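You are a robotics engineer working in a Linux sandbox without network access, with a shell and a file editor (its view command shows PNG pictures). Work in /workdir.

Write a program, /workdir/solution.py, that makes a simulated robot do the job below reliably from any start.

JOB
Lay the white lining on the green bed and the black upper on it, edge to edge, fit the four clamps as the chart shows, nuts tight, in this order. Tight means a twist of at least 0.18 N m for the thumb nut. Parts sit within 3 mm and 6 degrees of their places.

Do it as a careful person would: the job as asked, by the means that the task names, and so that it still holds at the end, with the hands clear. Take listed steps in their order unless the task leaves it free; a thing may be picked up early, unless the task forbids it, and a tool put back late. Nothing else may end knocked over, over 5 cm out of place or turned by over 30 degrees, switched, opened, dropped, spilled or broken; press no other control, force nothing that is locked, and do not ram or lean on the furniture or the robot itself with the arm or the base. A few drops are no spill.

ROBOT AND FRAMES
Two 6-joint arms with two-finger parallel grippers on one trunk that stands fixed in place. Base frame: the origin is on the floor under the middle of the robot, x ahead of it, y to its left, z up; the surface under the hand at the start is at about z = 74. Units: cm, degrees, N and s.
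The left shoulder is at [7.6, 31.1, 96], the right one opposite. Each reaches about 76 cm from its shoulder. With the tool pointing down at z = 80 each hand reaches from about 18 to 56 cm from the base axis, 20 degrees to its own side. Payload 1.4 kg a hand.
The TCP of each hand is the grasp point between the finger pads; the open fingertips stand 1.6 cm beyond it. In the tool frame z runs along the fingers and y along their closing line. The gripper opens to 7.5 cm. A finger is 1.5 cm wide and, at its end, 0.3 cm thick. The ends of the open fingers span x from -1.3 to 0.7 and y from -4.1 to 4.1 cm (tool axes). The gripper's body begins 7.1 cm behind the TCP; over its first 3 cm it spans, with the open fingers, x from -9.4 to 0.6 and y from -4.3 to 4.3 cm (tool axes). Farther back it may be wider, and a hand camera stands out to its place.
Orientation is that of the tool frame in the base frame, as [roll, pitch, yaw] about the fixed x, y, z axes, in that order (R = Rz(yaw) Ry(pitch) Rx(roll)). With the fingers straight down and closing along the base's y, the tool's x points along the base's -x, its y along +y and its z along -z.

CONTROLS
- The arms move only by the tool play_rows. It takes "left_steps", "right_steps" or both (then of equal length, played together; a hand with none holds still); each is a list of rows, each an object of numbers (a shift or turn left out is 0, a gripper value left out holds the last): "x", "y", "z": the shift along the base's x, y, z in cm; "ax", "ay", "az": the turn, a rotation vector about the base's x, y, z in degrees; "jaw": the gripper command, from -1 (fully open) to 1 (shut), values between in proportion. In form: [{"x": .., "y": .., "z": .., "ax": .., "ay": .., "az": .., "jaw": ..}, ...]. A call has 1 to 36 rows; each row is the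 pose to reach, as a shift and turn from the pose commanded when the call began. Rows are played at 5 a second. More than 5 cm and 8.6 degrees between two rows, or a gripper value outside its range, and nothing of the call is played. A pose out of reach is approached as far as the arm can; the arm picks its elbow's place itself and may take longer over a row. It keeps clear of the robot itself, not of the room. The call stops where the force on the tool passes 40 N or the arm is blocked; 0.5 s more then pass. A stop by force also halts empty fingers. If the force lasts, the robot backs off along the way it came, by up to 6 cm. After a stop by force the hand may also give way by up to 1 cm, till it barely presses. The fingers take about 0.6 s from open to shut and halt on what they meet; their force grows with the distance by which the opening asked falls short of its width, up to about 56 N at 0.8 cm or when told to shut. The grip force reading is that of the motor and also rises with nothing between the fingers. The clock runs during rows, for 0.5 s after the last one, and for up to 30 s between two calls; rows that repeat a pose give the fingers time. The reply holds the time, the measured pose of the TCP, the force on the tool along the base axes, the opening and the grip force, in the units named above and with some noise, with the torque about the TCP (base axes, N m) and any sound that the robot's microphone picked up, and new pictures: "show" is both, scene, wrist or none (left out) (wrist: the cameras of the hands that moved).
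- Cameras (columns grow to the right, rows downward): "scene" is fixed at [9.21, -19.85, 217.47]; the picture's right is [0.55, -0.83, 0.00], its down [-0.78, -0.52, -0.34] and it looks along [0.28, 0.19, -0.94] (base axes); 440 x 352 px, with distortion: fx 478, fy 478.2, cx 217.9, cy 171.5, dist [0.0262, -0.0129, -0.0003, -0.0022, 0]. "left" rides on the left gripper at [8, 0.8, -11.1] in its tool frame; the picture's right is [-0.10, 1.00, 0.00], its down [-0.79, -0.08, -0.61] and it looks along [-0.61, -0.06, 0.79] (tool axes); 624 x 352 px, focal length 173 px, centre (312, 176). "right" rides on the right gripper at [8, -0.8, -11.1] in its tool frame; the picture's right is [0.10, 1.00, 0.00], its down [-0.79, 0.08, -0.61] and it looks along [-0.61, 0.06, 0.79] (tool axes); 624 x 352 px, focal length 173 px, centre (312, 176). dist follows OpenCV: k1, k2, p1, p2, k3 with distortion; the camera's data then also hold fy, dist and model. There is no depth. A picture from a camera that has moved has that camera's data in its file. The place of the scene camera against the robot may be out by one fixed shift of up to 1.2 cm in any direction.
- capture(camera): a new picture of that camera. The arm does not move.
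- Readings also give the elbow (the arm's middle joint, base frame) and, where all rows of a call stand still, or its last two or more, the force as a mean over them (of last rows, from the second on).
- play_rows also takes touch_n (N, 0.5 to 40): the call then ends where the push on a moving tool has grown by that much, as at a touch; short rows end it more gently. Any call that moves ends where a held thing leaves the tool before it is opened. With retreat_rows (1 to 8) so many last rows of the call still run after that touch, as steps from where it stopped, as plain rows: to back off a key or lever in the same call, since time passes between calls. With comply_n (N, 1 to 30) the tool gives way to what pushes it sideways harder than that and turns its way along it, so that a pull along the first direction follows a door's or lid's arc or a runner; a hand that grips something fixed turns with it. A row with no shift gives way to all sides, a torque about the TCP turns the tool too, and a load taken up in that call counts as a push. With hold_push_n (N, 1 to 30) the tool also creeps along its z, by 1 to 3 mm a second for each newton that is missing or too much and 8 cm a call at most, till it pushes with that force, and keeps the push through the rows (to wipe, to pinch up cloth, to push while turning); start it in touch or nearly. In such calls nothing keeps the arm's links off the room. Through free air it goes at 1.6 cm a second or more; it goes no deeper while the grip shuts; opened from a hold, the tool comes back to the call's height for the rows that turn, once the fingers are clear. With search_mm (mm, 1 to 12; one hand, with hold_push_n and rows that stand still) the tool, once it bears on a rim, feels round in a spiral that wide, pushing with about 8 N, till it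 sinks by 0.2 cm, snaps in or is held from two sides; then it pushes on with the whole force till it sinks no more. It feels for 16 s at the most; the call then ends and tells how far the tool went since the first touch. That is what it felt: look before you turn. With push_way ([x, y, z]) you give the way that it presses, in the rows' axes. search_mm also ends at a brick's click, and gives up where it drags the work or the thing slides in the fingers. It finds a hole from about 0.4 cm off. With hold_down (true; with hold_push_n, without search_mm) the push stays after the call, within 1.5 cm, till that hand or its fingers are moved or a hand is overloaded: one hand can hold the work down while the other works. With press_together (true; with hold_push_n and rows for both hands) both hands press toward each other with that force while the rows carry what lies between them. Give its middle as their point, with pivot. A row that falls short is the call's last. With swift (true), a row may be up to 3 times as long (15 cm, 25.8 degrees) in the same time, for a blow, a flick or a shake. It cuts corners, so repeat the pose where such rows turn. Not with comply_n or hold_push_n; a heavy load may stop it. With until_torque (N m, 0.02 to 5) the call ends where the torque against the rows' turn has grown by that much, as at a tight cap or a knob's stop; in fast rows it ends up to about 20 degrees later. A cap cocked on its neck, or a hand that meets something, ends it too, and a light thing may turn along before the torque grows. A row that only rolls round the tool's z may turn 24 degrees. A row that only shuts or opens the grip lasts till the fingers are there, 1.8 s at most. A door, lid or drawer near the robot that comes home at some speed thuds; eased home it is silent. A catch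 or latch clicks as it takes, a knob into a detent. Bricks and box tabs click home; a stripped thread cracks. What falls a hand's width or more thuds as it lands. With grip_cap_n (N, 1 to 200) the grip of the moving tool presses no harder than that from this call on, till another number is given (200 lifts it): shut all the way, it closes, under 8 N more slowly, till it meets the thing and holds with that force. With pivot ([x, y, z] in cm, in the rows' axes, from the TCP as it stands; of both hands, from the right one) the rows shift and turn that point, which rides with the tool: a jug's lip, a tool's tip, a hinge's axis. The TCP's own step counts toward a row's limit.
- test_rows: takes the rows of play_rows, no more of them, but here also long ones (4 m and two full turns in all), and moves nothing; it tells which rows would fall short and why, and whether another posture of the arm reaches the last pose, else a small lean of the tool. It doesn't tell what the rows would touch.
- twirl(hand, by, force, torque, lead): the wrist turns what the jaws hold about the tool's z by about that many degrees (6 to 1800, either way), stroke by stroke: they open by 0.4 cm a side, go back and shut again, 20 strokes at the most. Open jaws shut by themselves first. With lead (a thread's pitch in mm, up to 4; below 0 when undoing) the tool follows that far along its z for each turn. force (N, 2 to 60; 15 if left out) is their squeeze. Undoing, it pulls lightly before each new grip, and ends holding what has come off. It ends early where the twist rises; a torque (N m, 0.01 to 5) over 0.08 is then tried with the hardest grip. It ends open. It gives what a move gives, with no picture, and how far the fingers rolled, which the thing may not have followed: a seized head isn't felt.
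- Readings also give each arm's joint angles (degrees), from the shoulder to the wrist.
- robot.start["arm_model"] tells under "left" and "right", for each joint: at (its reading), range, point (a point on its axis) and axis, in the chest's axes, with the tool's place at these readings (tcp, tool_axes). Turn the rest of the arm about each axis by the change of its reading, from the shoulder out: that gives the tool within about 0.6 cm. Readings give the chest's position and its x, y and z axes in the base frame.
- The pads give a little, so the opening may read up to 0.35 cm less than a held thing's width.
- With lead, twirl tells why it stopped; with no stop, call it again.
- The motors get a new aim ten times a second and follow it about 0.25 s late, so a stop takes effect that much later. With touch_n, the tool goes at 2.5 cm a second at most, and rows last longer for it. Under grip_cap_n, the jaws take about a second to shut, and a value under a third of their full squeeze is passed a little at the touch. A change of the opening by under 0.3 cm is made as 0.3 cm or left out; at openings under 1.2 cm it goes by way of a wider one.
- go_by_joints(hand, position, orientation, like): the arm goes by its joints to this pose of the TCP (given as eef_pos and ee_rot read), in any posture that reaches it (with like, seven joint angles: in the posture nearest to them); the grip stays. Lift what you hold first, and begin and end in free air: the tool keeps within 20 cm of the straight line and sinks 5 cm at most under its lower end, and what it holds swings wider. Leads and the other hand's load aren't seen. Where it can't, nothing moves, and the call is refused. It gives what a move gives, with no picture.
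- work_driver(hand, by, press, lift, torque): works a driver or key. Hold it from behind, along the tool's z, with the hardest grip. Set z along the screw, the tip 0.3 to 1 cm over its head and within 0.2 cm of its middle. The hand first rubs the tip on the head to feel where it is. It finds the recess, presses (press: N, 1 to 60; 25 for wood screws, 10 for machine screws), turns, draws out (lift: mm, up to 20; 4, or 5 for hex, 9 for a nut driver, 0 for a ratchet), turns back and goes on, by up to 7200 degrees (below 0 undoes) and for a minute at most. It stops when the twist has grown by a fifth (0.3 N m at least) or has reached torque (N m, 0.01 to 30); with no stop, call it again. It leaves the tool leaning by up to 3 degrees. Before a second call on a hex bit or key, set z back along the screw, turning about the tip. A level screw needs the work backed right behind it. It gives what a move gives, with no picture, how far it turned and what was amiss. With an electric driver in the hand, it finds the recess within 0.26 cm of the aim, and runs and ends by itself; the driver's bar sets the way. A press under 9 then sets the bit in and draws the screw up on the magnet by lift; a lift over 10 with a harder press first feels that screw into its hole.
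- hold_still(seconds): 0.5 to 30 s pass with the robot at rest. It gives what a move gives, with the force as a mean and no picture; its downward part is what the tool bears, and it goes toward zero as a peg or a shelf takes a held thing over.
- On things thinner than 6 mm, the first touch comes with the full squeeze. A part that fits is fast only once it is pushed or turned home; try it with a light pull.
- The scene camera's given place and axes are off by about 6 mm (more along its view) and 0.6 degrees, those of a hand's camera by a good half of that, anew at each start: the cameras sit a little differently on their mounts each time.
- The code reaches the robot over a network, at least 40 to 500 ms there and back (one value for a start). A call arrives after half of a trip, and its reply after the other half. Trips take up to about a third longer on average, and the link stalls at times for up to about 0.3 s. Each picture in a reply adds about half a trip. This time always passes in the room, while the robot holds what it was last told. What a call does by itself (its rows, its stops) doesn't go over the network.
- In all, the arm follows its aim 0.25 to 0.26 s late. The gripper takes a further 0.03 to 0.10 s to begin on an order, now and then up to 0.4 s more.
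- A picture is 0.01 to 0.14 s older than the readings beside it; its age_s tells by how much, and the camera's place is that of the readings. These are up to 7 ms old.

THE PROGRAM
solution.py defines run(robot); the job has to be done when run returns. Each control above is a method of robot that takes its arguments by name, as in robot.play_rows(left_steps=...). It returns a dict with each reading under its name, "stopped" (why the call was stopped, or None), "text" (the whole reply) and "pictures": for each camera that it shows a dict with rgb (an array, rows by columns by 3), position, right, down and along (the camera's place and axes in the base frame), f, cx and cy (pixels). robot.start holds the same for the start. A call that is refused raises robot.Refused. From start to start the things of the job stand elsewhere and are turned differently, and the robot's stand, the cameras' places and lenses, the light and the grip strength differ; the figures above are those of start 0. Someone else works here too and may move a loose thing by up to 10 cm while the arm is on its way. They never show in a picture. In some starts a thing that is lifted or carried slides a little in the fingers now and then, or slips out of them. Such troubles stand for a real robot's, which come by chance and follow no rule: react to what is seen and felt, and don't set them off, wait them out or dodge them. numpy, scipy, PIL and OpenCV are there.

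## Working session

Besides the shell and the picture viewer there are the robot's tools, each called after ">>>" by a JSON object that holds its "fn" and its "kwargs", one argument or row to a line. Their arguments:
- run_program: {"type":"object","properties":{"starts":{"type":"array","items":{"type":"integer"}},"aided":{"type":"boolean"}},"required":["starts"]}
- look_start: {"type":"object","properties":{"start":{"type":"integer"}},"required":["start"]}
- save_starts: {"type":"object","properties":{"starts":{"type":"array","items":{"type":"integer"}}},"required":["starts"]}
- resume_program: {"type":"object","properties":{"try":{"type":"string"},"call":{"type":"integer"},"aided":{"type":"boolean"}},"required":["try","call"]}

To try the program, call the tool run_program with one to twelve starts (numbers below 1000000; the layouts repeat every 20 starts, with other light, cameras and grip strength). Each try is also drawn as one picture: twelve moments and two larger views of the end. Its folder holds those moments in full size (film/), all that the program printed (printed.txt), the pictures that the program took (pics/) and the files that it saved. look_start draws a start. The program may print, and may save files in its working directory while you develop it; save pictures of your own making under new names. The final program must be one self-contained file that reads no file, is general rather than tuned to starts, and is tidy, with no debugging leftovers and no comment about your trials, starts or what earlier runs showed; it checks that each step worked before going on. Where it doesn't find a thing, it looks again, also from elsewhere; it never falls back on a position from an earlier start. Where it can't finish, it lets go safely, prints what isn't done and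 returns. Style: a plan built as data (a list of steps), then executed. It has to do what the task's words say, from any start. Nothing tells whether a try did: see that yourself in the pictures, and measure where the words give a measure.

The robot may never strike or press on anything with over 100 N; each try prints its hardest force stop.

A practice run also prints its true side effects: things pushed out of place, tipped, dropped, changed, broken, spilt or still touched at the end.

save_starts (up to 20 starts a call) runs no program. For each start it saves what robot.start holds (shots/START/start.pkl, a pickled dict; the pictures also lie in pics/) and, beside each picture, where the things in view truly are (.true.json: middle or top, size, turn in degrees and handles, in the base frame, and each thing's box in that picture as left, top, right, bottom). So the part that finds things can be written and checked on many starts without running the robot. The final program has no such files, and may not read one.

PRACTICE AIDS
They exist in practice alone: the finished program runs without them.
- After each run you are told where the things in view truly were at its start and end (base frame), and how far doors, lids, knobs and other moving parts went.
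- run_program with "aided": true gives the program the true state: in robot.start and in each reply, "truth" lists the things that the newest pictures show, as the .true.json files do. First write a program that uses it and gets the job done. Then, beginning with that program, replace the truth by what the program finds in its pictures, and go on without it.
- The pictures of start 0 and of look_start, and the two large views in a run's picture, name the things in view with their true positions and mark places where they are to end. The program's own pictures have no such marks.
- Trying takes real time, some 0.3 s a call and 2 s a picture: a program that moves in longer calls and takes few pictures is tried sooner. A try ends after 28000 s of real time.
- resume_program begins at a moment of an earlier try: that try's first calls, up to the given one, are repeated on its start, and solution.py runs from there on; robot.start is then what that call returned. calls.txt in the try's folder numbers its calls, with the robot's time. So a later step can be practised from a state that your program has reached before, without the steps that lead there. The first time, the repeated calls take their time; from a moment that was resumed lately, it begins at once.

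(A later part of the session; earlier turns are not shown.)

```bash
cd /workdir && ls -la . src dev runs && cat build.py && cat src/10_geometry.py
```

```text
.:
total 84
drwxr-xr-x  9 agent agent  4096 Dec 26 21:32 .
drwxr-xr-x 22 root  root   4096 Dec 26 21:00 ..
-rw-r--r--  1 agent agent   259 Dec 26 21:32 build.py
drwxr-xr-x  3 agent agent  4096 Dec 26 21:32 dev
drwxr-xr-x  2 agent agent  4096 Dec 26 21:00 pics
drwxr-xr-x  7 agent agent  4096 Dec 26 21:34 runs
drwxr-xr-x 22 agent agent  4096 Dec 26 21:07 shots
-rw-r--r--  1 agent agent 37244 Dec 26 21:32 solution.py
drwxr-xr-x  2 agent agent  4096 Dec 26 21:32 src
drwxr-xr-x  3 agent agent  4096 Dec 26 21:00 start0
drwxr-xr-x  2 agent agent  4096 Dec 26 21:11 v

dev:
total 512
drwxr-xr-x 3 agent agent   4096 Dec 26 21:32 .
drwxr-xr-x 9 agent agent   4096 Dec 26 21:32 ..
-rw-r--r-- 1 agent agent    256 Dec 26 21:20 C49.npy
drwxr-xr-x 2 agent agent   4096 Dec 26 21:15 __pycache__
-rw-r--r-- 1 agent agent 447821 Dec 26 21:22 ba.pkl
-rw-r--r-- 1 agent agent   6248 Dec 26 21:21 ba.py
-rw-r--r-- 1 agent agent   4787 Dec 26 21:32 e1.py
-rw-r--r-- 1 agent agent   2793 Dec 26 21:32 exp_base.py
-rw-r--r-- 1 agent agent   1662 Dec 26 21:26 fingers.py
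-rw-r--r-- 1 agent agent   2311 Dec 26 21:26 fingers2.py
-rw-r--r-- 1 agent agent   2296 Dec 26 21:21 geo0.py
-rw-r--r-- 1 agent agent   1651 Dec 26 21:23 kcal.py
-rw-r--r-- 1 agent agent   1874 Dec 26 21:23 kcal2.py
-rw-r--r-- 1 agent agent   1722 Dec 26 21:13 kin0.py
-rw-r--r-- 1 agent agent   2272 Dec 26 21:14 lib0.py
-rw-r--r-- 1 agent agent    925 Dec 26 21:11 mont.py
-rw-r--r-- 1 agent agent   2621 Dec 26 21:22 studs.py

runs:
total 28
drwxr-xr-x 7 agent agent 4096 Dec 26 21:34 .
drwxr-xr-x 9 agent agent 4096 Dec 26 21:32 ..
drwxr-xr-x 3 agent agent 4096 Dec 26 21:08 002_start1
drwxr-xr-x 4 agent agent 4096 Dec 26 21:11 003_start1
drwxr-xr-x 4 agent agent 4096 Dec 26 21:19 004_start1
drwxr-xr-x 4 agent agent 4096 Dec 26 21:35 005_start1
drwxr-xr-x 4 agent agent 4096 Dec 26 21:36 005_start14

src:
total 44
drwxr-xr-x 2 agent agent  4096 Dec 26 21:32 .
drwxr-xr-x 9 agent agent  4096 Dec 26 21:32 ..
-rw-r--r-- 1 agent agent  5730 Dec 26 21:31 10_geometry.py
-rw-r--r-- 1 agent agent  7290 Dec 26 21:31 20_arm.py
-rw-r--r-- 1 agent agent 12825 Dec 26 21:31 30_vision.py
-rw-r--r-- 1 agent agent  3819 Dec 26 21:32 40_motion.py
import sys,glob
parts=sorted(glob.glob('/workdir/src/*.py'))
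if len(sys.argv)>1 and sys.argv[1]!='final':
    parts=[p for p in parts if p.split('/')[-1]<sys.argv[1]]+sys.argv[2:]
open('/workdir/solution.py','w').write(''.join(open(p).read() for p in parts))
"""Loads a stitching pallet: lining, upper, four finger clamps, four thumb nuts.

The arms read their own pose wrongly by degrees, so each arm is calibrated as it works, from
what its hand camera sees of the pallet and of its own fingers. Lengths are in cm and angles in
radians, except where a name says otherwise. A pose is a 4 x 4 matrix; a place is (x, y, yaw).
"""
import cv2
import numpy as np
from scipy import ndimage

DEG = np.pi / 180
UP = np.array([0.0, 0.0, 1.0])
SIDES = ("left", "right")


# ---------------------------------------------------------------- geometry

def turn(vector):
    return cv2.Rodrigues(np.asarray(vector, float))[0]


def turn_vector(rotation):
    return cv2.Rodrigues(np.ascontiguousarray(rotation))[0].ravel()


def pose(position, rotation=np.eye(3)):
    result = np.eye(4)
    result[:3, :3] = rotation
    result[:3, 3] = position
    return result


def inverse(frame):
    return pose(-frame[:3, :3].T @ frame[:3, 3], frame[:3, :3].T)


def apply(frame, points):
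    return np.asarray(points, float) @ frame[:3, :3].T + frame[:3, 3]


def nudged(frame, step):
    """The frame shifted by step[:3] and turned about its own origin by step[3:], in world axes."""
    return pose(frame[:3, 3] + step[:3], turn(step[3:]) @ frame[:3, :3])


def shifted(frame, shift):
    return pose(frame[:3, 3] + shift, frame[:3, :3])


def difference(goal, frame):
    """The step for which nudged(frame, step) is the goal."""
    return np.r_[goal[:3, 3] - frame[:3, 3], turn_vector(goal[:3, :3] @ frame[:3, :3].T)]


def flat_pose(place, z):
    return pose([place[0], place[1], z], turn([0, 0, place[2]]))


def place_of(frame):
    return np.array([frame[0, 3], frame[1, 3], np.arctan2(frame[1, 0], frame[0, 0])])


def tool_pose(position, yaw, pitch=0.0, roll=0.0):
    """Fingers down, the hand camera looking toward yaw; pitch swings the tips that way too."""
    rotation = turn([0, 0, yaw]) @ turn([0, -pitch, 0]) @ turn([roll, 0, 0])
    return pose(position, rotation @ np.diag([-1.0, 1.0, -1.0]))


def yaw_of(tool):
    return np.arctan2(-tool[0, 1], tool[1, 1])


def wrapped(angle):
    return (angle + np.pi) % (2 * np.pi) - np.pi


def unit(vectors):
    return vectors / np.maximum(np.linalg.norm(vectors, axis=-1, keepdims=True), 1e-9)


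def cross(a, b):
    return np.stack([a[..., 1] * b[..., 2] - a[..., 2] * b[..., 1],
                     a[..., 2] * b[..., 0] - a[..., 0] * b[..., 2],
                     a[..., 0] * b[..., 1] - a[..., 1] * b[..., 0]], -1)


def at_height(points, z):
    return np.column_stack([points, np.full(len(points), z)])


def mirrored(half):
    """A closed polygon, counterclockwise, from its half on the +y side given from -x on."""
    half = np.array(half, float)
    other = half * [1, -1]
    return np.vstack([other, half[::-1][half[::-1, 1] > 0]])


def along_edges(polygon, spacing, corner_gap=0.0):
    """Evenly spaced points on a closed polygon with their tangents, but none at sharp corners."""
    polygon = np.asarray(polygon, float)
    sides = np.roll(polygon, -1, 0) - polygon
    ends = np.r_[0, np.cumsum(np.linalg.norm(sides, axis=1))]
    count = max(int(ends[-1] / spacing), 4)
    runs = (np.arange(count) + 0.5) * ends[-1] / count
    index = np.searchsorted(ends, runs) - 1
    tangents = unit(sides)
    points = polygon[index] + tangents[index] * (runs - ends[index])[:, None]
    keep = np.ones(count, bool)
    for corner in polygon[(tangents * np.roll(tangents, 1, 0)).sum(1) < 0.7]:
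        keep &= np.linalg.norm(points - corner, axis=1) >= corner_gap
    return points[keep], tangents[index][keep]


def depth_inside(polygon, points):
    """Signed distance of each point from the polygon's outline, positive inside."""
    contour = np.asarray(polygon, np.float32)
    return np.array([cv2.pointPolygonTest(contour, (float(p[0]), float(p[1])), True)
                     for p in points])


# ---------------------------------------------------------------- shapes of the things

TABLE_Z = 74.0
PLATE_Z = TABLE_Z + 0.77
BED_Z = TABLE_Z + 1.1
STUD_TOP_Z = PLATE_Z + 2.3

# In the pallet's frame, x from the toe to the heel. A cloth in its place has the same frame.
PLATE = mirrored([(-12.12, 15.13), (11.77, 15.13)])
BED = mirrored([
    (-10.10, 0.00), (-10.06, 1.28), (-9.93, 2.54), (-9.62, 3.77), (-9.33, 4.33), (-9.02, 4.89),
    (-8.60, 5.37), (-8.16, 5.83), (-7.14, 6.59), (-6.02, 7.21), (-4.83, 7.69), (-3.60, 8.08),
    (-1.75, 8.64), (0.13, 9.06), (2.64, 9.63), (5.78, 10.35), (9.54, 11.22), (10.02, 8.55),
    (10.48, 5.93), (10.71, 4.64), (10.74, 3.32)])
CLOTH = mirrored([
    (-9.87, 0.00), (-9.84, 1.25), (-9.72, 2.49), (-9.45, 3.71), (-9.19, 4.29), (-8.85, 4.82),
    (-8.44, 5.31), (-7.98, 5.74), (-6.95, 6.48), (-5.84, 7.08), (-4.66, 7.54), (-3.46, 7.91),
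    (-1.66, 8.45), (0.17, 8.86), (2.61, 9.38), (5.65, 10.06), (9.31, 10.91), (9.65, 8.94),
    (10.05, 6.75), (10.36, 5.45), (10.50, 4.55), (10.45, 3.66), (10.22, 2.83), (9.86, 2.08),
    (9.37, 1.41), (8.70, 0.94), (7.95, 0.58), (7.12, 0.38), (6.24, 0.36), (4.93, 0.56),
    (3.65, 0.93), (2.37, 1.36), (1.48, 1.59), (1.00, 1.61), (0.53, 1.52), (0.11, 1.26),
    (-0.18, 0.88), (-0.36, 0.45), (-0.41, 0.00)])
# Each seat is the place of a clamp: its stud, and the way that its nose points.
SEATS = [(x, side * y, -side * yaw * DEG)
         for x, y, yaw in ((-8.75, 8.0, 52.2), (3.1, 11.3, 79.0)) for side in (1, -1)]
PIN_BEHIND_STUD = 2.2

# One finger's silhouette as its camera sees it: x and z in the tool frame, y from the pad.
FINGER = np.array([(-4.656, 0.202, -3.255), (-0.580, -0.020, 1.370), (0.565, 0.056, 1.689),
                   (0.703, 0.265, 1.543), (0.717, 0.736, -1.177), (0.735, 2.396, -5.205)])
TIP = 1.6
FULL_GAP = 7.5
```

```bash
cd /workdir && cat src/20_arm.py src/40_motion.py
```

```text
# ---------------------------------------------------------------- arms

JOINTS = [0, 1, 3, 4, 5, 6]
FRICTION_LAG = np.array([0.28, 0.62, 0.38, 0.50, 0.40, 0.42]) * DEG
# Errors of an arm: joint zeros, place and turn of its base and of its camera, play, sag.
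ZERO, BASE, MOUNT, PLAY, SAG = (slice(0, 6), slice(6, 12), slice(12, 18), slice(18, 24),
                                slice(24, 27))
ERROR_SPREAD = np.r_[np.array([2.0, 0.8, 0.8, 3.0, 3.0, 3.0]) * DEG,
                     [2.0, 2.0, 1.2], np.array([0.7, 0.7, 2.0]) * DEG,
                     [0.3] * 3, [0.35 * DEG] * 3, [0.08 * DEG] * 6, [0.3 * DEG] * 3]
USUAL_ERRORS = np.r_[np.zeros(18), np.array([-0.12, -0.04, 0, -0.03, -0.08, -0.03]) * DEG,
                     np.zeros(3)]


def read_tool(reply, side):
    roll, pitch, yaw = np.array(reply[side + "_ee_rot"]) * DEG
    rotation = turn([0, 0, yaw]) @ turn([0, pitch, 0]) @ turn([roll, 0, 0])
    return pose(reply[side + "_eef_pos"], rotation)


def nearest_rotation(columns):
    left, _, right = np.linalg.svd(np.column_stack(columns))
    return left @ right


def read_camera(picture):
    axes = nearest_rotation([picture["right"], picture["down"], picture["along"]])
    return pose(picture["position"], axes)


class Arm:
    """One arm's kinematics, both as its motors read them and as the pictures show them to be."""

    def __init__(self, start, side):
        model = start["arm_model"][side]
        chest = pose(start["chest position"], nearest_rotation(start["chest axes"]))
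        self.side = side
        self.sign = 1 if side == "left" else -1
        self.reference = np.array(model["at"])[JOINTS] * DEG
        self.limits = np.array(model["range"])[JOINTS] * DEG
        self.points = apply(chest, np.array(model["point"])[JOINTS])
        self.axes = unit(np.array(model["axis"])[JOINTS] @ chest[:3, :3].T)
        self.reference_tool = chest @ pose(model["tcp"], nearest_rotation(model["tool_axes"]))
        self.mount = inverse(read_tool(start, side)) @ read_camera(start["pictures"][side])
        self.errors = USUAL_ERRORS.copy()
        self.covariance = np.diag(ERROR_SPREAD ** 2)
        self.sightings = []
        self.finger_sightings = []
        self.aim = read_tool(start, side)
        self.read(start)

    def read(self, reply):
        self.read_pose = read_tool(reply, self.side)
        joints = np.array(reply[self.side + "_joint angles"])[JOINTS] * DEG
        self.joints = self.solve(self.read_pose, joints, self.chain)[0]
        self.lag = self.solve(self.aim, self.joints, self.chain)[0] - self.joints
        self.play = np.clip(self.lag / (0.6 * FRICTION_LAG), -1, 1)
        self.gap = reply[self.side + "_finger_gap"]
        self.grip = reply[self.side + "_grip_force"]
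        self.force = np.array(reply.get(self.side + "_mean force")
                              or reply[self.side + "_contact_force"])
        self.moment = np.array(reply[self.side + "_moment"])

    def chain(self, joints):
        """The tool's pose as the motors would read it, with each joint's point and axis."""
        rotation, shift = np.eye(3), np.zeros(3)
        points, axes = np.empty((6, 3)), np.empty((6, 3))
        for k, (point, axis) in enumerate(zip(self.points, self.axes)):
            points[k], axes[k] = rotation @ point + shift, rotation @ axis
            rotation = rotation @ turn(axis * (joints[k] - self.reference[k]))
            shift = points[k] - rotation @ point
        return pose(shift, rotation) @ self.reference_tool, points, axes

    def sag_loads(self, joints):
        """About how far out the weights lie from the three pitch joints, less the usual."""
        upper = np.sin(joints[1])
        fore = np.sin(joints[1] + joints[2])
        hand = np.sin(joints[1] + joints[2] + joints[3])
        return np.array([upper + 0.7 * fore + 0.3 * hand - 1.1, fore + 0.4 * hand - 0.8, hand])

    def true_chain(self, joints, play=np.zeros(6)):
        true_joints = joints + self.errors[ZERO] + self.errors[PLAY] * play
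        true_joints[1:4] += self.errors[SAG] * self.sag_loads(joints)
        tool, points, axes = self.chain(true_joints)
        foot = pose(self.points[0])
        base = nudged(foot, self.errors[BASE]) @ inverse(foot)
        return base @ tool, apply(base, points), axes @ base[:3, :3].T

    @property
    def tool(self):
        return self.true_chain(self.joints, self.play)[0]

    @property
    def true_mount(self):
        return nudged(self.mount, self.errors[MOUNT])

    def solve(self, goal, joints, chain=None):
        """The joint readings for a pose of the tool, and whether they reach it."""
        chain = chain or self.true_chain
        joints = joints.copy()
        scale = np.array([1, 1, 1, 20, 20, 20.0])
        for _ in range(30):
            tool, points, axes = chain(joints)
            miss = difference(goal, tool) * scale
            if np.abs(miss).max() < 2e-3:
                return joints, True
            slopes = np.hstack([cross(axes, tool[:3, 3] - points), axes]) * scale
            step = np.linalg.solve(slopes @ slopes.T + 0.05 * np.eye(6), slopes @ miss)
            joints += step * min(1.0, 0.4 / np.abs(step).max())
        return joints, False

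    def camera_model(self, joints, play):
        """The camera's pose, its slopes by the errors, and the scatter that they don't explain."""
        tool, points, axes = self.true_chain(joints, play)
        camera = tool @ self.true_mount
        by_joint = np.hstack([cross(axes, camera[:3, 3] - points), axes]).T
        slopes = np.zeros((6, len(self.errors)))
        slopes[:, ZERO] = by_joint
        slopes[:, BASE] = np.eye(6)
        slopes[:3, 9:12] = cross(np.eye(3), camera[:3, 3] - points[0]).T
        slopes[:, MOUNT] = np.kron(np.eye(2), tool[:3, :3])
        slopes[:, PLAY] = by_joint * play
        slopes[:, SAG] = by_joint[:, 1:4] * self.sag_loads(joints)
        scatter = (by_joint @ by_joint.T * (0.08 * DEG) ** 2
                   + np.diag([0.02 ** 2] * 3 + [(0.04 * DEG) ** 2] * 3))
        return camera, slopes, scatter

    def expected_camera(self):
        camera, slopes, scatter = self.camera_model(self.joints, self.play)
        return camera, slopes @ self.covariance @ slopes.T + scatter

    def calibrate(self):
        """Finds the errors that best explain all sightings of the pallet and of the fingers."""
        for _ in range(4):
            normal = np.diag(ERROR_SPREAD ** -2.0)
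            pull = normal @ (USUAL_ERRORS - self.errors)
            for mount, weight in self.finger_sightings:
                normal[MOUNT, MOUNT] += weight
                pull[MOUNT] += weight @ difference(mount, self.true_mount)
            for joints, play, seen, information in self.sightings:
                camera, slopes, scatter = self.camera_model(joints, play)
                weight = information @ np.linalg.inv(np.eye(6) + scatter @ information)
                miss = difference(seen, camera)
                if len(self.sightings) > 4:
                    weight = weight / (1 + miss @ weight @ miss / 30)
                normal += slopes.T @ weight @ slopes
                pull += slopes.T @ weight @ miss
            self.covariance = np.linalg.inv(normal)
            self.errors = self.errors + self.covariance @ pull


# ---------------------------------------------------------------- motion

class Trouble(Exception):
    """A step can't be carried out."""


def jaw_for(gap):
    return float(np.clip(1 - 2 * gap / FULL_GAP, -1, 1))


def between(first, last, stride, swing=7 * DEG):
    """Poses on the straight way from first (left out) to last."""
    step = difference(last, first)
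    count = int(np.ceil(max(np.linalg.norm(step[:3]) / stride,
                            np.linalg.norm(step[3:]) / swing, 1)))
    return [nudged(first, step * (k + 1) / count) for k in range(count)]


class Rig:
    """Both arms, moved in true poses."""

    def __init__(self, robot):
        self.robot = robot
        self.arms = {side: Arm(robot.start, side) for side in SIDES}
        self.reply = robot.start

    def call(self, name, **arguments):
        self.reply = getattr(self.robot, name)(**arguments)
        for arm in self.arms.values():
            arm.read(self.reply)
        return self.reply

    def play(self, tracks, gap=None, hold=0, **options):
        """Plays one call: for each arm a list of aims, as its motors read them."""
        length = max(len(aims) for aims in tracks.values()) + hold
        for arm, aims in tracks.items():
            rows = []
            for aim in aims + aims[-1:] * (length - len(aims)):
                step = difference(aim, arm.aim) / np.r_[1, 1, 1, DEG, DEG, DEG]
                rows.append(dict(zip(("x", "y", "z", "ax", "ay", "az"), map(float, step))))
                if gap is not None:
                    rows[-1]["jaw"] = jaw_for(gap)
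            options[arm.side + "_steps"] = rows
        self.reply = self.robot.play_rows(**options)
        for arm, aims in tracks.items():
            arm.aim = aims[-1]
        for arm in self.arms.values():
            arm.read(self.reply)
        return self.reply

    def route(self, arm, goals, stride):
        """Aims that lead through the goals on straight lines, each ahead by its joints' lag."""
        joints, lag, last = arm.joints, arm.lag, arm.tool
        aims = [arm.aim]
        for goal in goals:
            for tool in between(last, goal, stride):
                ahead, reached = arm.solve(tool, joints)
                if not reached:
                    raise Trouble("the %s arm can't reach %s" % (arm.side, tool[:3, 3].round()))
                share = np.clip(np.abs(ahead - joints) / (0.12 * DEG), 0, 1)
                lag = lag + share * (np.sign(ahead - joints) * FRICTION_LAG - lag)
                joints = ahead
                aims += between(aims[-1], arm.chain(joints + lag)[0], 4.9, 8.4 * DEG)
            last = goal
        return aims[1:]

    def go(self, arm, *goals, stride=3.5, **options):
        return self.play({arm: self.route(arm, goals, stride)}, **options)

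    def view(self, arm):
        picture = self.reply["pictures"].get(arm.side)
        if picture is None:
            picture = self.robot.capture(camera=arm.side)["pictures"][arm.side]
        return View(picture, *arm.expected_camera(), arm.true_mount, arm.gap)

    def see_fingers(self, arm, view):
        """Learns from the fingers in this view where the camera sits on the hand."""
        world = view.camera, view.covariance
        view.camera, view.covariance = arm.true_mount, arm.covariance[MOUNT, MOUNT]
        fingers = Body(np.eye(4), finger_outline(arm.gap), "dark", masked=False)
        mount, information = fit(view, [fingers], (3, 2.5) if arm.finger_sightings else (12, 8, 4, 2.5))
        view.camera, view.covariance = world
        if fingers.match > 0.7:
            floor = np.diag([0.04 ** 2] * 3 + [(0.3 * DEG) ** 2] * 3)
            weight = information @ np.linalg.inv(np.eye(6) + floor @ information)
            arm.finger_sightings.append((mount, weight))
            arm.calibrate()
```

```bash
cd /workdir && cat src/30_vision.py; cat dev/exp_base.py; cat dev/e1.py
```

```text
# ---------------------------------------------------------------- pictures

def hand_solids(gap):
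    """Convex point sets in the tool frame that make up the hand as its camera sees it."""
    finger = np.vstack([FINGER, [(-5.5, 0, -5.3), (0.7, 0, -5.3), (0.7, 2.6, -6.6)]])
    finger = finger + [0, gap / 2, 0]
    body = [(x, y, z) for x in (-9, 0.9) for y in (-5.0, 5.0) for z in (-5.9, -12)]
    return [finger, finger * [1, -1, 1], np.array(body)]


class View:
    """A hand camera's picture, with the camera's pose as far as it is known."""

    def __init__(self, picture, camera, covariance, mount, gap):
        self.rgb = picture["rgb"].astype(np.float32)
        self.focal = picture["f"]
        self.centre = np.array([picture["cx"], picture["cy"]], float)
        self.camera, self.covariance, self.mount, self.gap = camera, covariance, mount, gap
        red, green, blue = cv2.split(self.rgb)
        warm = (red + green) / 2 - blue
        self.channels = {
            "green": green - (red + blue) / 2,
            "dark": -(red + green + blue) / 3,
            "warm": warm,
            "steel": cv2.GaussianBlur(warm, (0, 0), 0.7),
            "red": red - (green + blue) / 2,
            "pale": red,
        }
        self.hidden = np.zeros(red.shape, np.uint8)
        for solid in hand_solids(gap):
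            self.hide(solid, mount)

    @property
    def tool(self):
        return self.camera @ inverse(self.mount)

    def hide(self, solid, camera=None, border=3):
        """Leaves the part of the picture that a convex solid covers out of all searches."""
        pixels, depth = self.project(solid, camera)
        if depth.min() > 0.3:
            hull = cv2.convexHull(np.round(np.clip(pixels, -4000, 4000)).astype(np.int32))
            cv2.fillConvexPoly(self.hidden, hull, 1)
            cv2.polylines(self.hidden, [hull], True, 1, 2 * border)

    def project(self, points, camera=None):
        local = apply(inverse(self.camera if camera is None else camera), points)
        depth = local[..., 2:]
        return local[..., :2] / np.maximum(depth, 0.05) * self.focal + self.centre, depth[..., 0]

    def on_plane(self, pixels, z):
        """Where the rays through these pixels meet a level plane; nan where they don't."""
        flat = (np.asarray(pixels, float) - self.centre) / self.focal
        rays = np.concatenate([flat, np.ones(flat.shape[:-1] + (1,))], -1) @ self.camera[:3, :3].T
        reach = (z - self.camera[2, 3]) / np.where(rays[..., 2:] < -0.05, rays[..., 2:], np.nan)
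        return self.camera[:3, 3] + rays * reach

    def shows(self, pixels, masked=True):
        height, width = self.hidden.shape
        inside = ((pixels > 3) & (pixels < [width - 4, height - 4])).all(-1)
        if not masked:
            return inside
        index = np.clip(np.round(pixels), 0, [width - 1, height - 1]).astype(int)
        return inside & (self.hidden[index[..., 1], index[..., 0]] == 0)

    @staticmethod
    def sample(image, pixels):
        grid = np.ascontiguousarray(pixels, np.float32).reshape(len(pixels), -1, 2)
        values = cv2.remap(image, grid, None, cv2.INTER_LINEAR, borderMode=cv2.BORDER_REPLICATE)
        return values.reshape(pixels.shape[:-1] + image.shape[2:])

    def edges(self, channel, pixels, normals, reach):
        """Along each outward normal, where the channel falls most steeply, and how steeply."""
        runs = np.arange(-reach - 2, reach + 2.01, 0.5)
        across = np.column_stack([-normals[:, 1], normals[:, 0]])
        profile = sum(self.sample(self.channels[channel], (pixels + k * across)[:, None]
                                  + runs[None, :, None] * normals[:, None]) for k in (-1, 0, 1))
        fall = ndimage.gaussian_filter1d(profile / 3, 1.6, axis=1, order=1) * -2
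        best = fall[:, 4:-4].argmax(1) + 4
        before, peak, after = (fall[np.arange(len(best)), best + k] for k in (-1, 0, 1))
        fine = 0.5 * (before - after) / np.minimum(before - 2 * peak + after, -1e-6)
        offsets = runs[best] + 0.5 * np.clip(fine, -1, 1)
        return offsets, np.where((peak >= before) & (peak >= after), peak, 0)

    def blobs(self, mask, least):
        """The outlines of the mask's larger patches, largest first."""
        mask = (mask & (self.hidden == 0)).astype(np.uint8)
        contours = cv2.findContours(mask, cv2.RETR_EXTERNAL, cv2.CHAIN_APPROX_NONE)[0]
        contours = [c for c in contours if cv2.contourArea(c) >= least]
        return [c[:, 0].astype(float) for c in sorted(contours, key=cv2.contourArea)[::-1]]


LEAST_FALL = {"green": 3.0, "dark": 7.0, "warm": 2.5, "steel": 1.2, "red": 6.0, "pale": 7.0}
EDGE_NOISE = 0.6


class Body:
    """A rigid thing whose outline is sought in a picture.

    Its outline is a function of the eye's position in the body's frame that gives points and
    tangents, running counterclockwise round the thing as the eye sees it. The spread says how
    far its pose may be off, by a step in world axes; without one it is fixed.
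    """

    def __init__(self, frame, outline, channel, spread=None, masked=True, check=None):
        self.frame = self.expected = frame
        self.outline, self.channel, self.masked, self.check = outline, channel, masked, check
        self.spread = None if spread is None else np.maximum(spread, 1e-5)
        self.in_view = self.matched = 0

    def measure(self, view, reach):
        """Finds the outline's edges near where they are expected."""
        self.points, tangents = self.outline(apply(inverse(self.frame), view.camera[:3, 3]))
        world = apply(self.frame, self.points)
        pixels, depth = view.project(world)
        ahead = view.project(apply(self.frame, self.points + 0.02 * tangents))[0] - pixels
        self.normals = unit(np.column_stack([-ahead[:, 1], ahead[:, 0]]))
        self.visible = (depth > 3) & view.shows(pixels, self.masked)
        pixels = np.where(self.visible[:, None], pixels, 0)
        offsets, fall = view.edges(self.channel, pixels, self.normals, reach)
        self.found = pixels + offsets[:, None] * self.normals
        self.good = (self.visible & (fall > LEAST_FALL[self.channel])
                     & view.shows(self.found, self.masked))
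        if self.check:
            self.good &= self.check(view, self.found, self.normals)

    def linearise(self, view):
        """Each edge's miss in pixels, with its slopes by the camera's step and by the body's."""
        world = apply(self.frame, self.points[self.good])
        pixels, depth = view.project(world)
        normals = self.normals[self.good]
        misses = ((self.found[self.good] - pixels) * normals).sum(1)
        inward = -((pixels - view.centre) * normals).sum(1)
        slopes = np.column_stack([normals * view.focal, inward]) / depth[:, None]
        slopes = slopes @ view.camera[:3, :3].T
        by_camera = -np.hstack([slopes, cross(world - view.camera[:3, 3], slopes)])
        by_body = np.hstack([slopes, cross(world - self.frame[:3, 3], slopes)])
        self.in_view, self.matched = self.visible.sum(), (np.abs(misses) < 1.0).sum()
        return misses, by_camera, by_body

    @property
    def match(self):
        return self.matched / max(self.in_view, 1)


def fit(view, bodies, reaches, move_camera=True):
    """Moves the camera and the loose bodies till their outlines lie on the picture's edges.

    Returns what the picture alone says of the camera: a pose and its information matrix.
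    """
    loose = [body for body in bodies if body.spread is not None]
    size = 6 + 6 * len(loose)
    expected = view.camera
    prior = np.linalg.inv(view.covariance) if move_camera else 1e10 * np.eye(6)
    for reach in reaches:
        for body in bodies:
            body.measure(view, reach)
        for _ in range(3):
            normal, pull = np.zeros((size, size)), np.zeros(size)
            for body in bodies:
                misses, by_camera, by_body = body.linearise(view)
                slopes = np.zeros((len(misses), size))
                slopes[:, :6] = by_camera
                if body in loose:
                    own = slice(6 + 6 * loose.index(body), 12 + 6 * loose.index(body))
                    slopes[:, own] = by_body
                    normal[own, own] += np.diag(body.spread ** -2.0)
                    pull[own] += difference(body.expected, body.frame) / body.spread ** 2
                scale = max(0.5, reach / 4)
                weights = 1 / (1 + (misses / scale) ** 2) / max(EDGE_NOISE, scale) ** 2
                normal += slopes.T @ (slopes * weights[:, None])
                pull += slopes.T @ (misses * weights)
            seen = (normal.copy(), pull.copy(), view.camera)
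            normal[:6, :6] += prior
            pull[:6] += prior @ difference(expected, view.camera)
            step = np.linalg.solve(normal, pull)
            view.camera = nudged(view.camera, step[:6])
            for k, body in enumerate(loose):
                body.frame = nudged(body.frame, step[6 + 6 * k:12 + 6 * k])
    if move_camera:
        view.covariance = np.linalg.inv(normal)[:6, :6]
    normal, pull, camera = seen
    share = normal[:6, 6:] @ np.linalg.inv(normal[6:, 6:])
    information = normal[:6, :6] - share @ normal[6:, :6]
    damping = np.diag([1.0] * 3 + [400.0] * 3)
    step = np.linalg.solve(information + damping, pull[:6] - share @ pull[6:])
    return nudged(camera, step), information


def flat_outline(polygon, spacing, far_only=False):
    """A polygon lying flat. On its near side a thick thing shows its wall, so that may be left."""
    points, tangents = (at_height(part, 0) for part in along_edges(polygon, spacing, 0.6))

    def outline(eye):
        if not far_only:
            return points, tangents
        far = cross(points - eye, tangents)[:, 2] > 0
        return points[far], tangents[far]
    return outline


def finger_outline(gap):
    points, tangents = [], []
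    for first, count in ((0, 16), (1, 4), (3, 8), (4, 12)):
        side = FINGER[first + 1] - FINGER[first]
        points += [FINGER[first] + side * k for k in np.linspace(0.15, 0.88, count)]
        tangents += [-unit(side)] * count
    points = np.array(points) + [0, gap / 2, 0]
    mirror = np.array([1, -1, 1])
    both = np.vstack([points, points * mirror]), np.vstack([tangents, tangents * -mirror])
    return lambda eye: both


BED_OUTLINE = flat_outline(BED, 0.6)
PLATE_OUTLINE = flat_outline(PLATE, 1.2, far_only=True)
CLOTH_OUTLINE = flat_outline(CLOTH, 0.6)


def flat_spread(shift, yaw):
    return np.array([shift, shift, 0.01, 0, 0, yaw])


def match_outline(polygon, points, guesses):
    """The place at which the polygon best fits points of its outline, and the share that fit."""
    model = along_edges(polygon, 0.2)[0]
    best = (None, 0.0)
    for place in guesses:
        place = np.array(place, float)
        for limit in np.geomspace(6, 0.6, 14):
            local = apply(inverse(flat_pose(place, 0)), at_height(points, 0))[:, :2]
            gaps = np.linalg.norm(local[:, None] - model, axis=2)
            near, gaps = model[gaps.argmin(1)], gaps.min(1)
            weights = 1 / (1 + (gaps / limit) ** 2) ** 2
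            middles = [np.average(p, 0, weights) for p in (near, points)]
            spin = ((near - middles[0]).T * weights) @ (points - middles[1])
            yaw = np.arctan2(spin[0, 1] - spin[1, 0], spin[0, 0] + spin[1, 1])
            place = np.r_[middles[1] - turn([0, 0, yaw])[:2, :2] @ middles[0], yaw]
        share = np.mean(1 / (1 + (gaps / 0.6) ** 2))
        if share > best[1]:
            best = (place, share)
    return best


def find_flat(view, mask, polygon, z):
    """The place of a flat thing of this outline among the mask's patches, or None."""
    area = cv2.contourArea(polygon.astype(np.float32))
    middle = along_edges(polygon, 0.2)[0].mean(0)
    best = (None, 0.55)
    for contour in view.blobs(mask, 400)[:6]:
        points = view.on_plane(contour, z)[:, :2]
        if np.isnan(points).any():
            continue
        if not 0.45 * area < cv2.contourArea(points.astype(np.float32)) < 1.5 * area:
            continue
        free = ~view.sample(cv2.dilate(view.hidden, np.ones((5, 5))), contour).astype(bool)
        free &= view.shows(contour)
        if free.sum() < 60:
            continue
        centre = along_edges(points, 0.3)[0].mean(0)
        guesses = [np.r_[centre - turn([0, 0, yaw])[:2, :2] @ middle, yaw]
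                   for yaw in np.arange(8) * np.pi / 4]
        points = points[free]
        found = match_outline(polygon, points[::1 + len(points) // 90], guesses)
        if found[1] > best[1]:
            best = found
    return best[0]


def green_mask(view):
    red, green, blue = cv2.split(cv2.GaussianBlur(view.rgb, (0, 0), 1.0))
    return (green > 1.18 * red + 2) & (green > 1.18 * blue + 2)

import pickle, time
np.set_printoptions(precision=2,suppress=True,linewidth=200)
class Logged:
    def __init__(s,robot):
        s._r=robot;s.start=robot.start;s.Refused=robot.Refused;s.log=[dict(name='start',kw={},r=robot.start)];s.t0=time.time()
    def __getattr__(s,name):
        f=getattr(s._r,name)
        def g(**kw):
            r=f(**kw);s.log.append(dict(name=name,kw=kw,r=r,wall=time.time()-s.t0));return r
        return g
def say(rig,arm,tag=''):
    r=rig.reply
    extra=[l for l in r['text'].split('\n') if not l.startswith(('left_','right_','time_s','chest','left joints','right joints','pictures'))]
    T=arm.tool
    print(len(rig.robot.log)-1,'t%.0f w%.0f'%(r['time_s'],time.time()-rig.robot.t0),tag,arm.side[0],T[:3,3],'yaw %.1f tilt'%(yaw_of(T)/DEG),T[:2,2]/DEG,'aim-read',arm.aim[:3,3]-arm.read_pose[:3,3],'F',arm.force,'M',arm.moment,'gap',arm.gap,arm.grip,r['stopped'] or '',extra or '')
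    rig.robot.log[-1].update(tag=tag,tool=T,side=arm.side,cam=arm.expected_camera()[0],mount=arm.true_mount)
def truth(rig,name):
    return [t for t in rig.reply.get('truth',[]) if name in t['name']]
def see_pallet(rig,arm,P,first=False,extra=()):
    v=rig.view(arm)
    if len(arm.finger_sightings)<4 and arm.gap>7: rig.see_fingers(arm,v);v=rig.view(arm)
    if first:
        pl=find_flat(v,green_mask(v),BED,BED_Z);v.camera=flat_pose(P,0)@inverse(flat_pose(pl,0))@v.camera
    b=[Body(flat_pose(P,BED_Z),BED_OUTLINE,'green'),Body(flat_pose(P,PLATE_Z),PLATE_OUTLINE,'steel')]
    C0=v.camera;cov=v.covariance
    fit(v,b[:1],(10,6,4) if first or len(arm.sightings)<3 else (4,));v.covariance=cov
    C,inf=fit(v,b+list(extra),(3,2.5))
    arm.sightings.append((arm.joints,arm.play,C,inf));arm.calibrate()
    d=difference(v.camera,C0);print('   seen',d[:3],d[3:]/DEG,[(int(x.matched),int(x.in_view)) for x in b])
    return v
def prelude(robot):
    robot=Logged(robot);rig=Rig(robot);L,R=rig.arms['left'],rig.arms['right']
    tr={t['name']:t for t in robot.start['truth']}
    c=tr['junior lining']['centre'];P=np.array([c[0]+2.5,c[1]-31.48,0])
    rig.play({a:rig.route(a,[tool_pose([30,a.sign*36,96],0)],3.5) for a in(L,R)})
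    for a in(L,R):
        for k,(x,y,z,yaw,pi) in enumerate([(0,12,93,0,0),(-3,8,85,-70,0),(-2,10,84,20,15)]):
            rig.go(a,tool_pose([P[0]+x,P[1]+a.sign*y,z],a.sign*yaw*DEG,pi*DEG),hold=1,show='wrist');say(rig,a,'cal');see_pallet(rig,a,P,k==0)
        rig.go(a,tool_pose([30,a.sign*36,90],0))
        print(a.errors[ZERO]/DEG,a.errors[BASE][:3],a.errors[MOUNT][:3])
    return robot,rig,L,R,P,tr
def run(robot):
    import traceback
    robot,rig,L,R,P,tr=prelude(robot)
    try: experiment(robot,rig,L,R,P,tr)
    except Exception: traceback.print_exc();print(traceback.format_exc())
    pickle.dump(robot.log,open('log.pkl','wb'))

def cloth_exp(robot,rig,a,name,tr):
    c=np.array(tr[name]['centre']);g=np.array([c[0]-5,c[1],0.])
    def at(dx,dy,z): return tool_pose(g+[dx,dy,TABLE_Z+TIP+z],0)
    def T(): print('     ',[(t['centre'],t['own_corners'],t['top_z'],t['lies_open']) for t in truth(rig,name)])
    rig.go(a,at(0,0,1.5),gap=3,hold=1);say(rig,a,'above')
    rig.go(a,at(0,0,-1.5),stride=0.3,touch_n=4);say(rig,a,'touch')
    rig.play({a:[a.aim]},hold=2);say(rig,a,'still')
    rig.play({a:[a.aim]},hold=5,hold_push_n=5);say(rig,a,'push')
    rig.play({a:[a.aim]},hold=5,hold_push_n=5,gap=0,show='wrist');say(rig,a,'pinch');T()
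    a.aim=a.read_pose;a.read(rig.reply)
    rig.go(a,at(0,0,3),hold=2,show='both');say(rig,a,'lift3');T()
    rig.go(a,at(0,0,12),hold=3,show='both');say(rig,a,'lift12');T()
    rig.go(a,at(0,0,0.5),hold=1,stride=1.5,show='wrist');say(rig,a,'down');T()
    rig.go(a,at(0,0,0.5),hold=2,gap=3);say(rig,a,'open')
    rig.go(a,at(3,0,12),hold=1,show='both');say(rig,a,'look');T()
    rig.go(a,at(1,0,1.5),gap=5,hold=1)
    rig.go(a,at(1,0,-0.8),stride=0.5,hold=1);say(rig,a,'press')
    rig.go(a,at(1,2,-0.8),stride=0.5,hold=1);say(rig,a,'drag')
    rig.go(a,at(1,2,2),at(3,0,12),hold=1,show='wrist');say(rig,a,'look');T()
def part_exp(robot,rig,L,R,P,tr):
    allt=robot.start['truth']
    a=L
    cl=min([t for t in allt if 'clamp' in t['name']],key=lambda t:t['centre'][0])
    rig.go(a,tool_pose([40,30,86],0),hold=1,show='wrist');cl=min(truth(rig,'clamp'),key=lambda t:t['centre'][0]);print(cl)
    yaw=wrapped(cl['yaw']*DEG+np.pi);rev=abs(yaw)>110*DEG
    ty=wrapped(yaw+np.pi*rev);print('rev',rev,ty/DEG)
    F=flat_pose([*cl['centre'][:2],yaw],TABLE_Z);G=tool_pose(apply(F,[-0.8,0,TIP+0.35]),ty)
    rig.go(a,shifted(G,[0,0,4]),hold=1,gap=4.5,show='wrist');say(rig,a,'over');print(truth(rig,'clamp'))
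    rig.go(a,G,stride=1,hold=1);say(rig,a,'down')
    rig.go(a,G,hold=1,show='wrist');say(rig,a,'down')
    rig.play({a:[a.aim]},gap=0,hold=1,show='wrist');say(rig,a,'shut')
    near=lambda n:min(truth(rig,n),key=lambda t:np.linalg.norm(t['centre']-a.tool[:3,3]))
    t=near('clamp');print(t);H=inverse(a.tool)@flat_pose([*t['centre'][:2],t['yaw']*DEG+np.pi],TABLE_Z);print(H)
    seat=flat_pose(P,0)@flat_pose(SEATS[3 if rev else 2],0)
    goal=lambda z:shifted(seat,[0,0,z])@inverse(H)
    rig.go(a,shifted(a.tool,[0,0,6]),goal(STUD_TOP_Z+3),goal(STUD_TOP_Z+0.6),hold=1,show='wrist');say(rig,a,'hover');see_pallet(rig,a,P);print(near('clamp'),seat[:2,3])
    for k in range(3):
        rig.go(a,goal(STUD_TOP_Z+0.4),hold=1);say(rig,a,'fine');print('   err',difference(goal(STUD_TOP_Z+0.4),a.tool)*[1,1,1,57,57,57])
    rig.go(a,goal(STUD_TOP_Z-0.6),stride=0.2,hold=1,show='wrist');say(rig,a,'lower');print(near('clamp'))
    r=rig.play({a:[a.aim]},hold=10,hold_push_n=10,search_mm=4,show='wrist');say(rig,a,'search');print(near('clamp'))
    a.aim=a.read_pose;a.read(rig.reply)
    rig.play({a:[a.aim]},gap=3.5,hold=1,show='wrist');say(rig,a,'open');print(near('clamp'))
    rig.go(a,shifted(a.tool,[0,0,5]),hold=1,show='wrist');say(rig,a,'up');print(near('clamp'))
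    rig.go(a,tool_pose([30,36,90],0))
    a=R
    rig.go(a,tool_pose([36,-25,86],0),hold=1,show='wrist');t=min(truth(rig,'nut'),key=lambda t:t['centre'][0]);print(t)
    G=tool_pose([*t['centre'][:2],TABLE_Z+TIP+0.35],0)
    rig.go(a,shifted(G,[0,0,4]),hold=1,gap=4.5,show='wrist');say(rig,a,'over')
    rig.go(a,G,stride=1,hold=1);say(rig,a,'down')
    rig.go(a,G,hold=1);say(rig,a,'down')
    rig.play({a:[a.aim]},gap=0,hold=1,show='wrist');say(rig,a,'shut')
    t=near('nut');print(t);H=inverse(a.tool)@flat_pose([*t['centre'][:2],0],TABLE_Z);print(H)
    seat=flat_pose(P,0)@flat_pose([*SEATS[3][:2],60*DEG],0)
    rig.go(a,shifted(a.tool,[0,0,6]),goal(STUD_TOP_Z+3),goal(STUD_TOP_Z+0.6),hold=1,show='wrist');say(rig,a,'hover');see_pallet(rig,a,P);print(near('nut'),seat[:2,3])
    for k in range(3):
        rig.go(a,goal(STUD_TOP_Z+0.4),hold=1);say(rig,a,'fine');print('   err',difference(goal(STUD_TOP_Z+0.4),a.tool)*[1,1,1,57,57,57])
    rig.go(a,goal(STUD_TOP_Z-0.6),stride=0.2,hold=1,show='wrist');say(rig,a,'lower');print(near('nut'))
    r=rig.play({a:[a.aim]},hold=10,hold_push_n=6,search_mm=3,show='wrist');say(rig,a,'search');print(near('nut'))
    for k in range(2):
        rig.call('twirl',hand=a.side,by=1080,force=15,torque=0.25,lead=1.0);say(rig,a,'twirl')
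        a.aim=a.read_pose;a.read(rig.reply)
        rig.play({a:[a.aim]},show='wrist');print(near('nut'))
    rig.go(a,shifted(a.tool,[0,0,5]),hold=1,show='wrist');say(rig,a,'up');print(near('nut'))
def experiment(robot,rig,L,R,P,tr):
    if abs(robot.start['left_eef_pos'][0]-31.18)<0.5:
        part_exp(robot,rig,L,R,P,tr)
    else:
        cloth_exp(robot,rig,L,'junior lining',tr);cloth_exp(robot,rig,R,'junior upper',tr)
```

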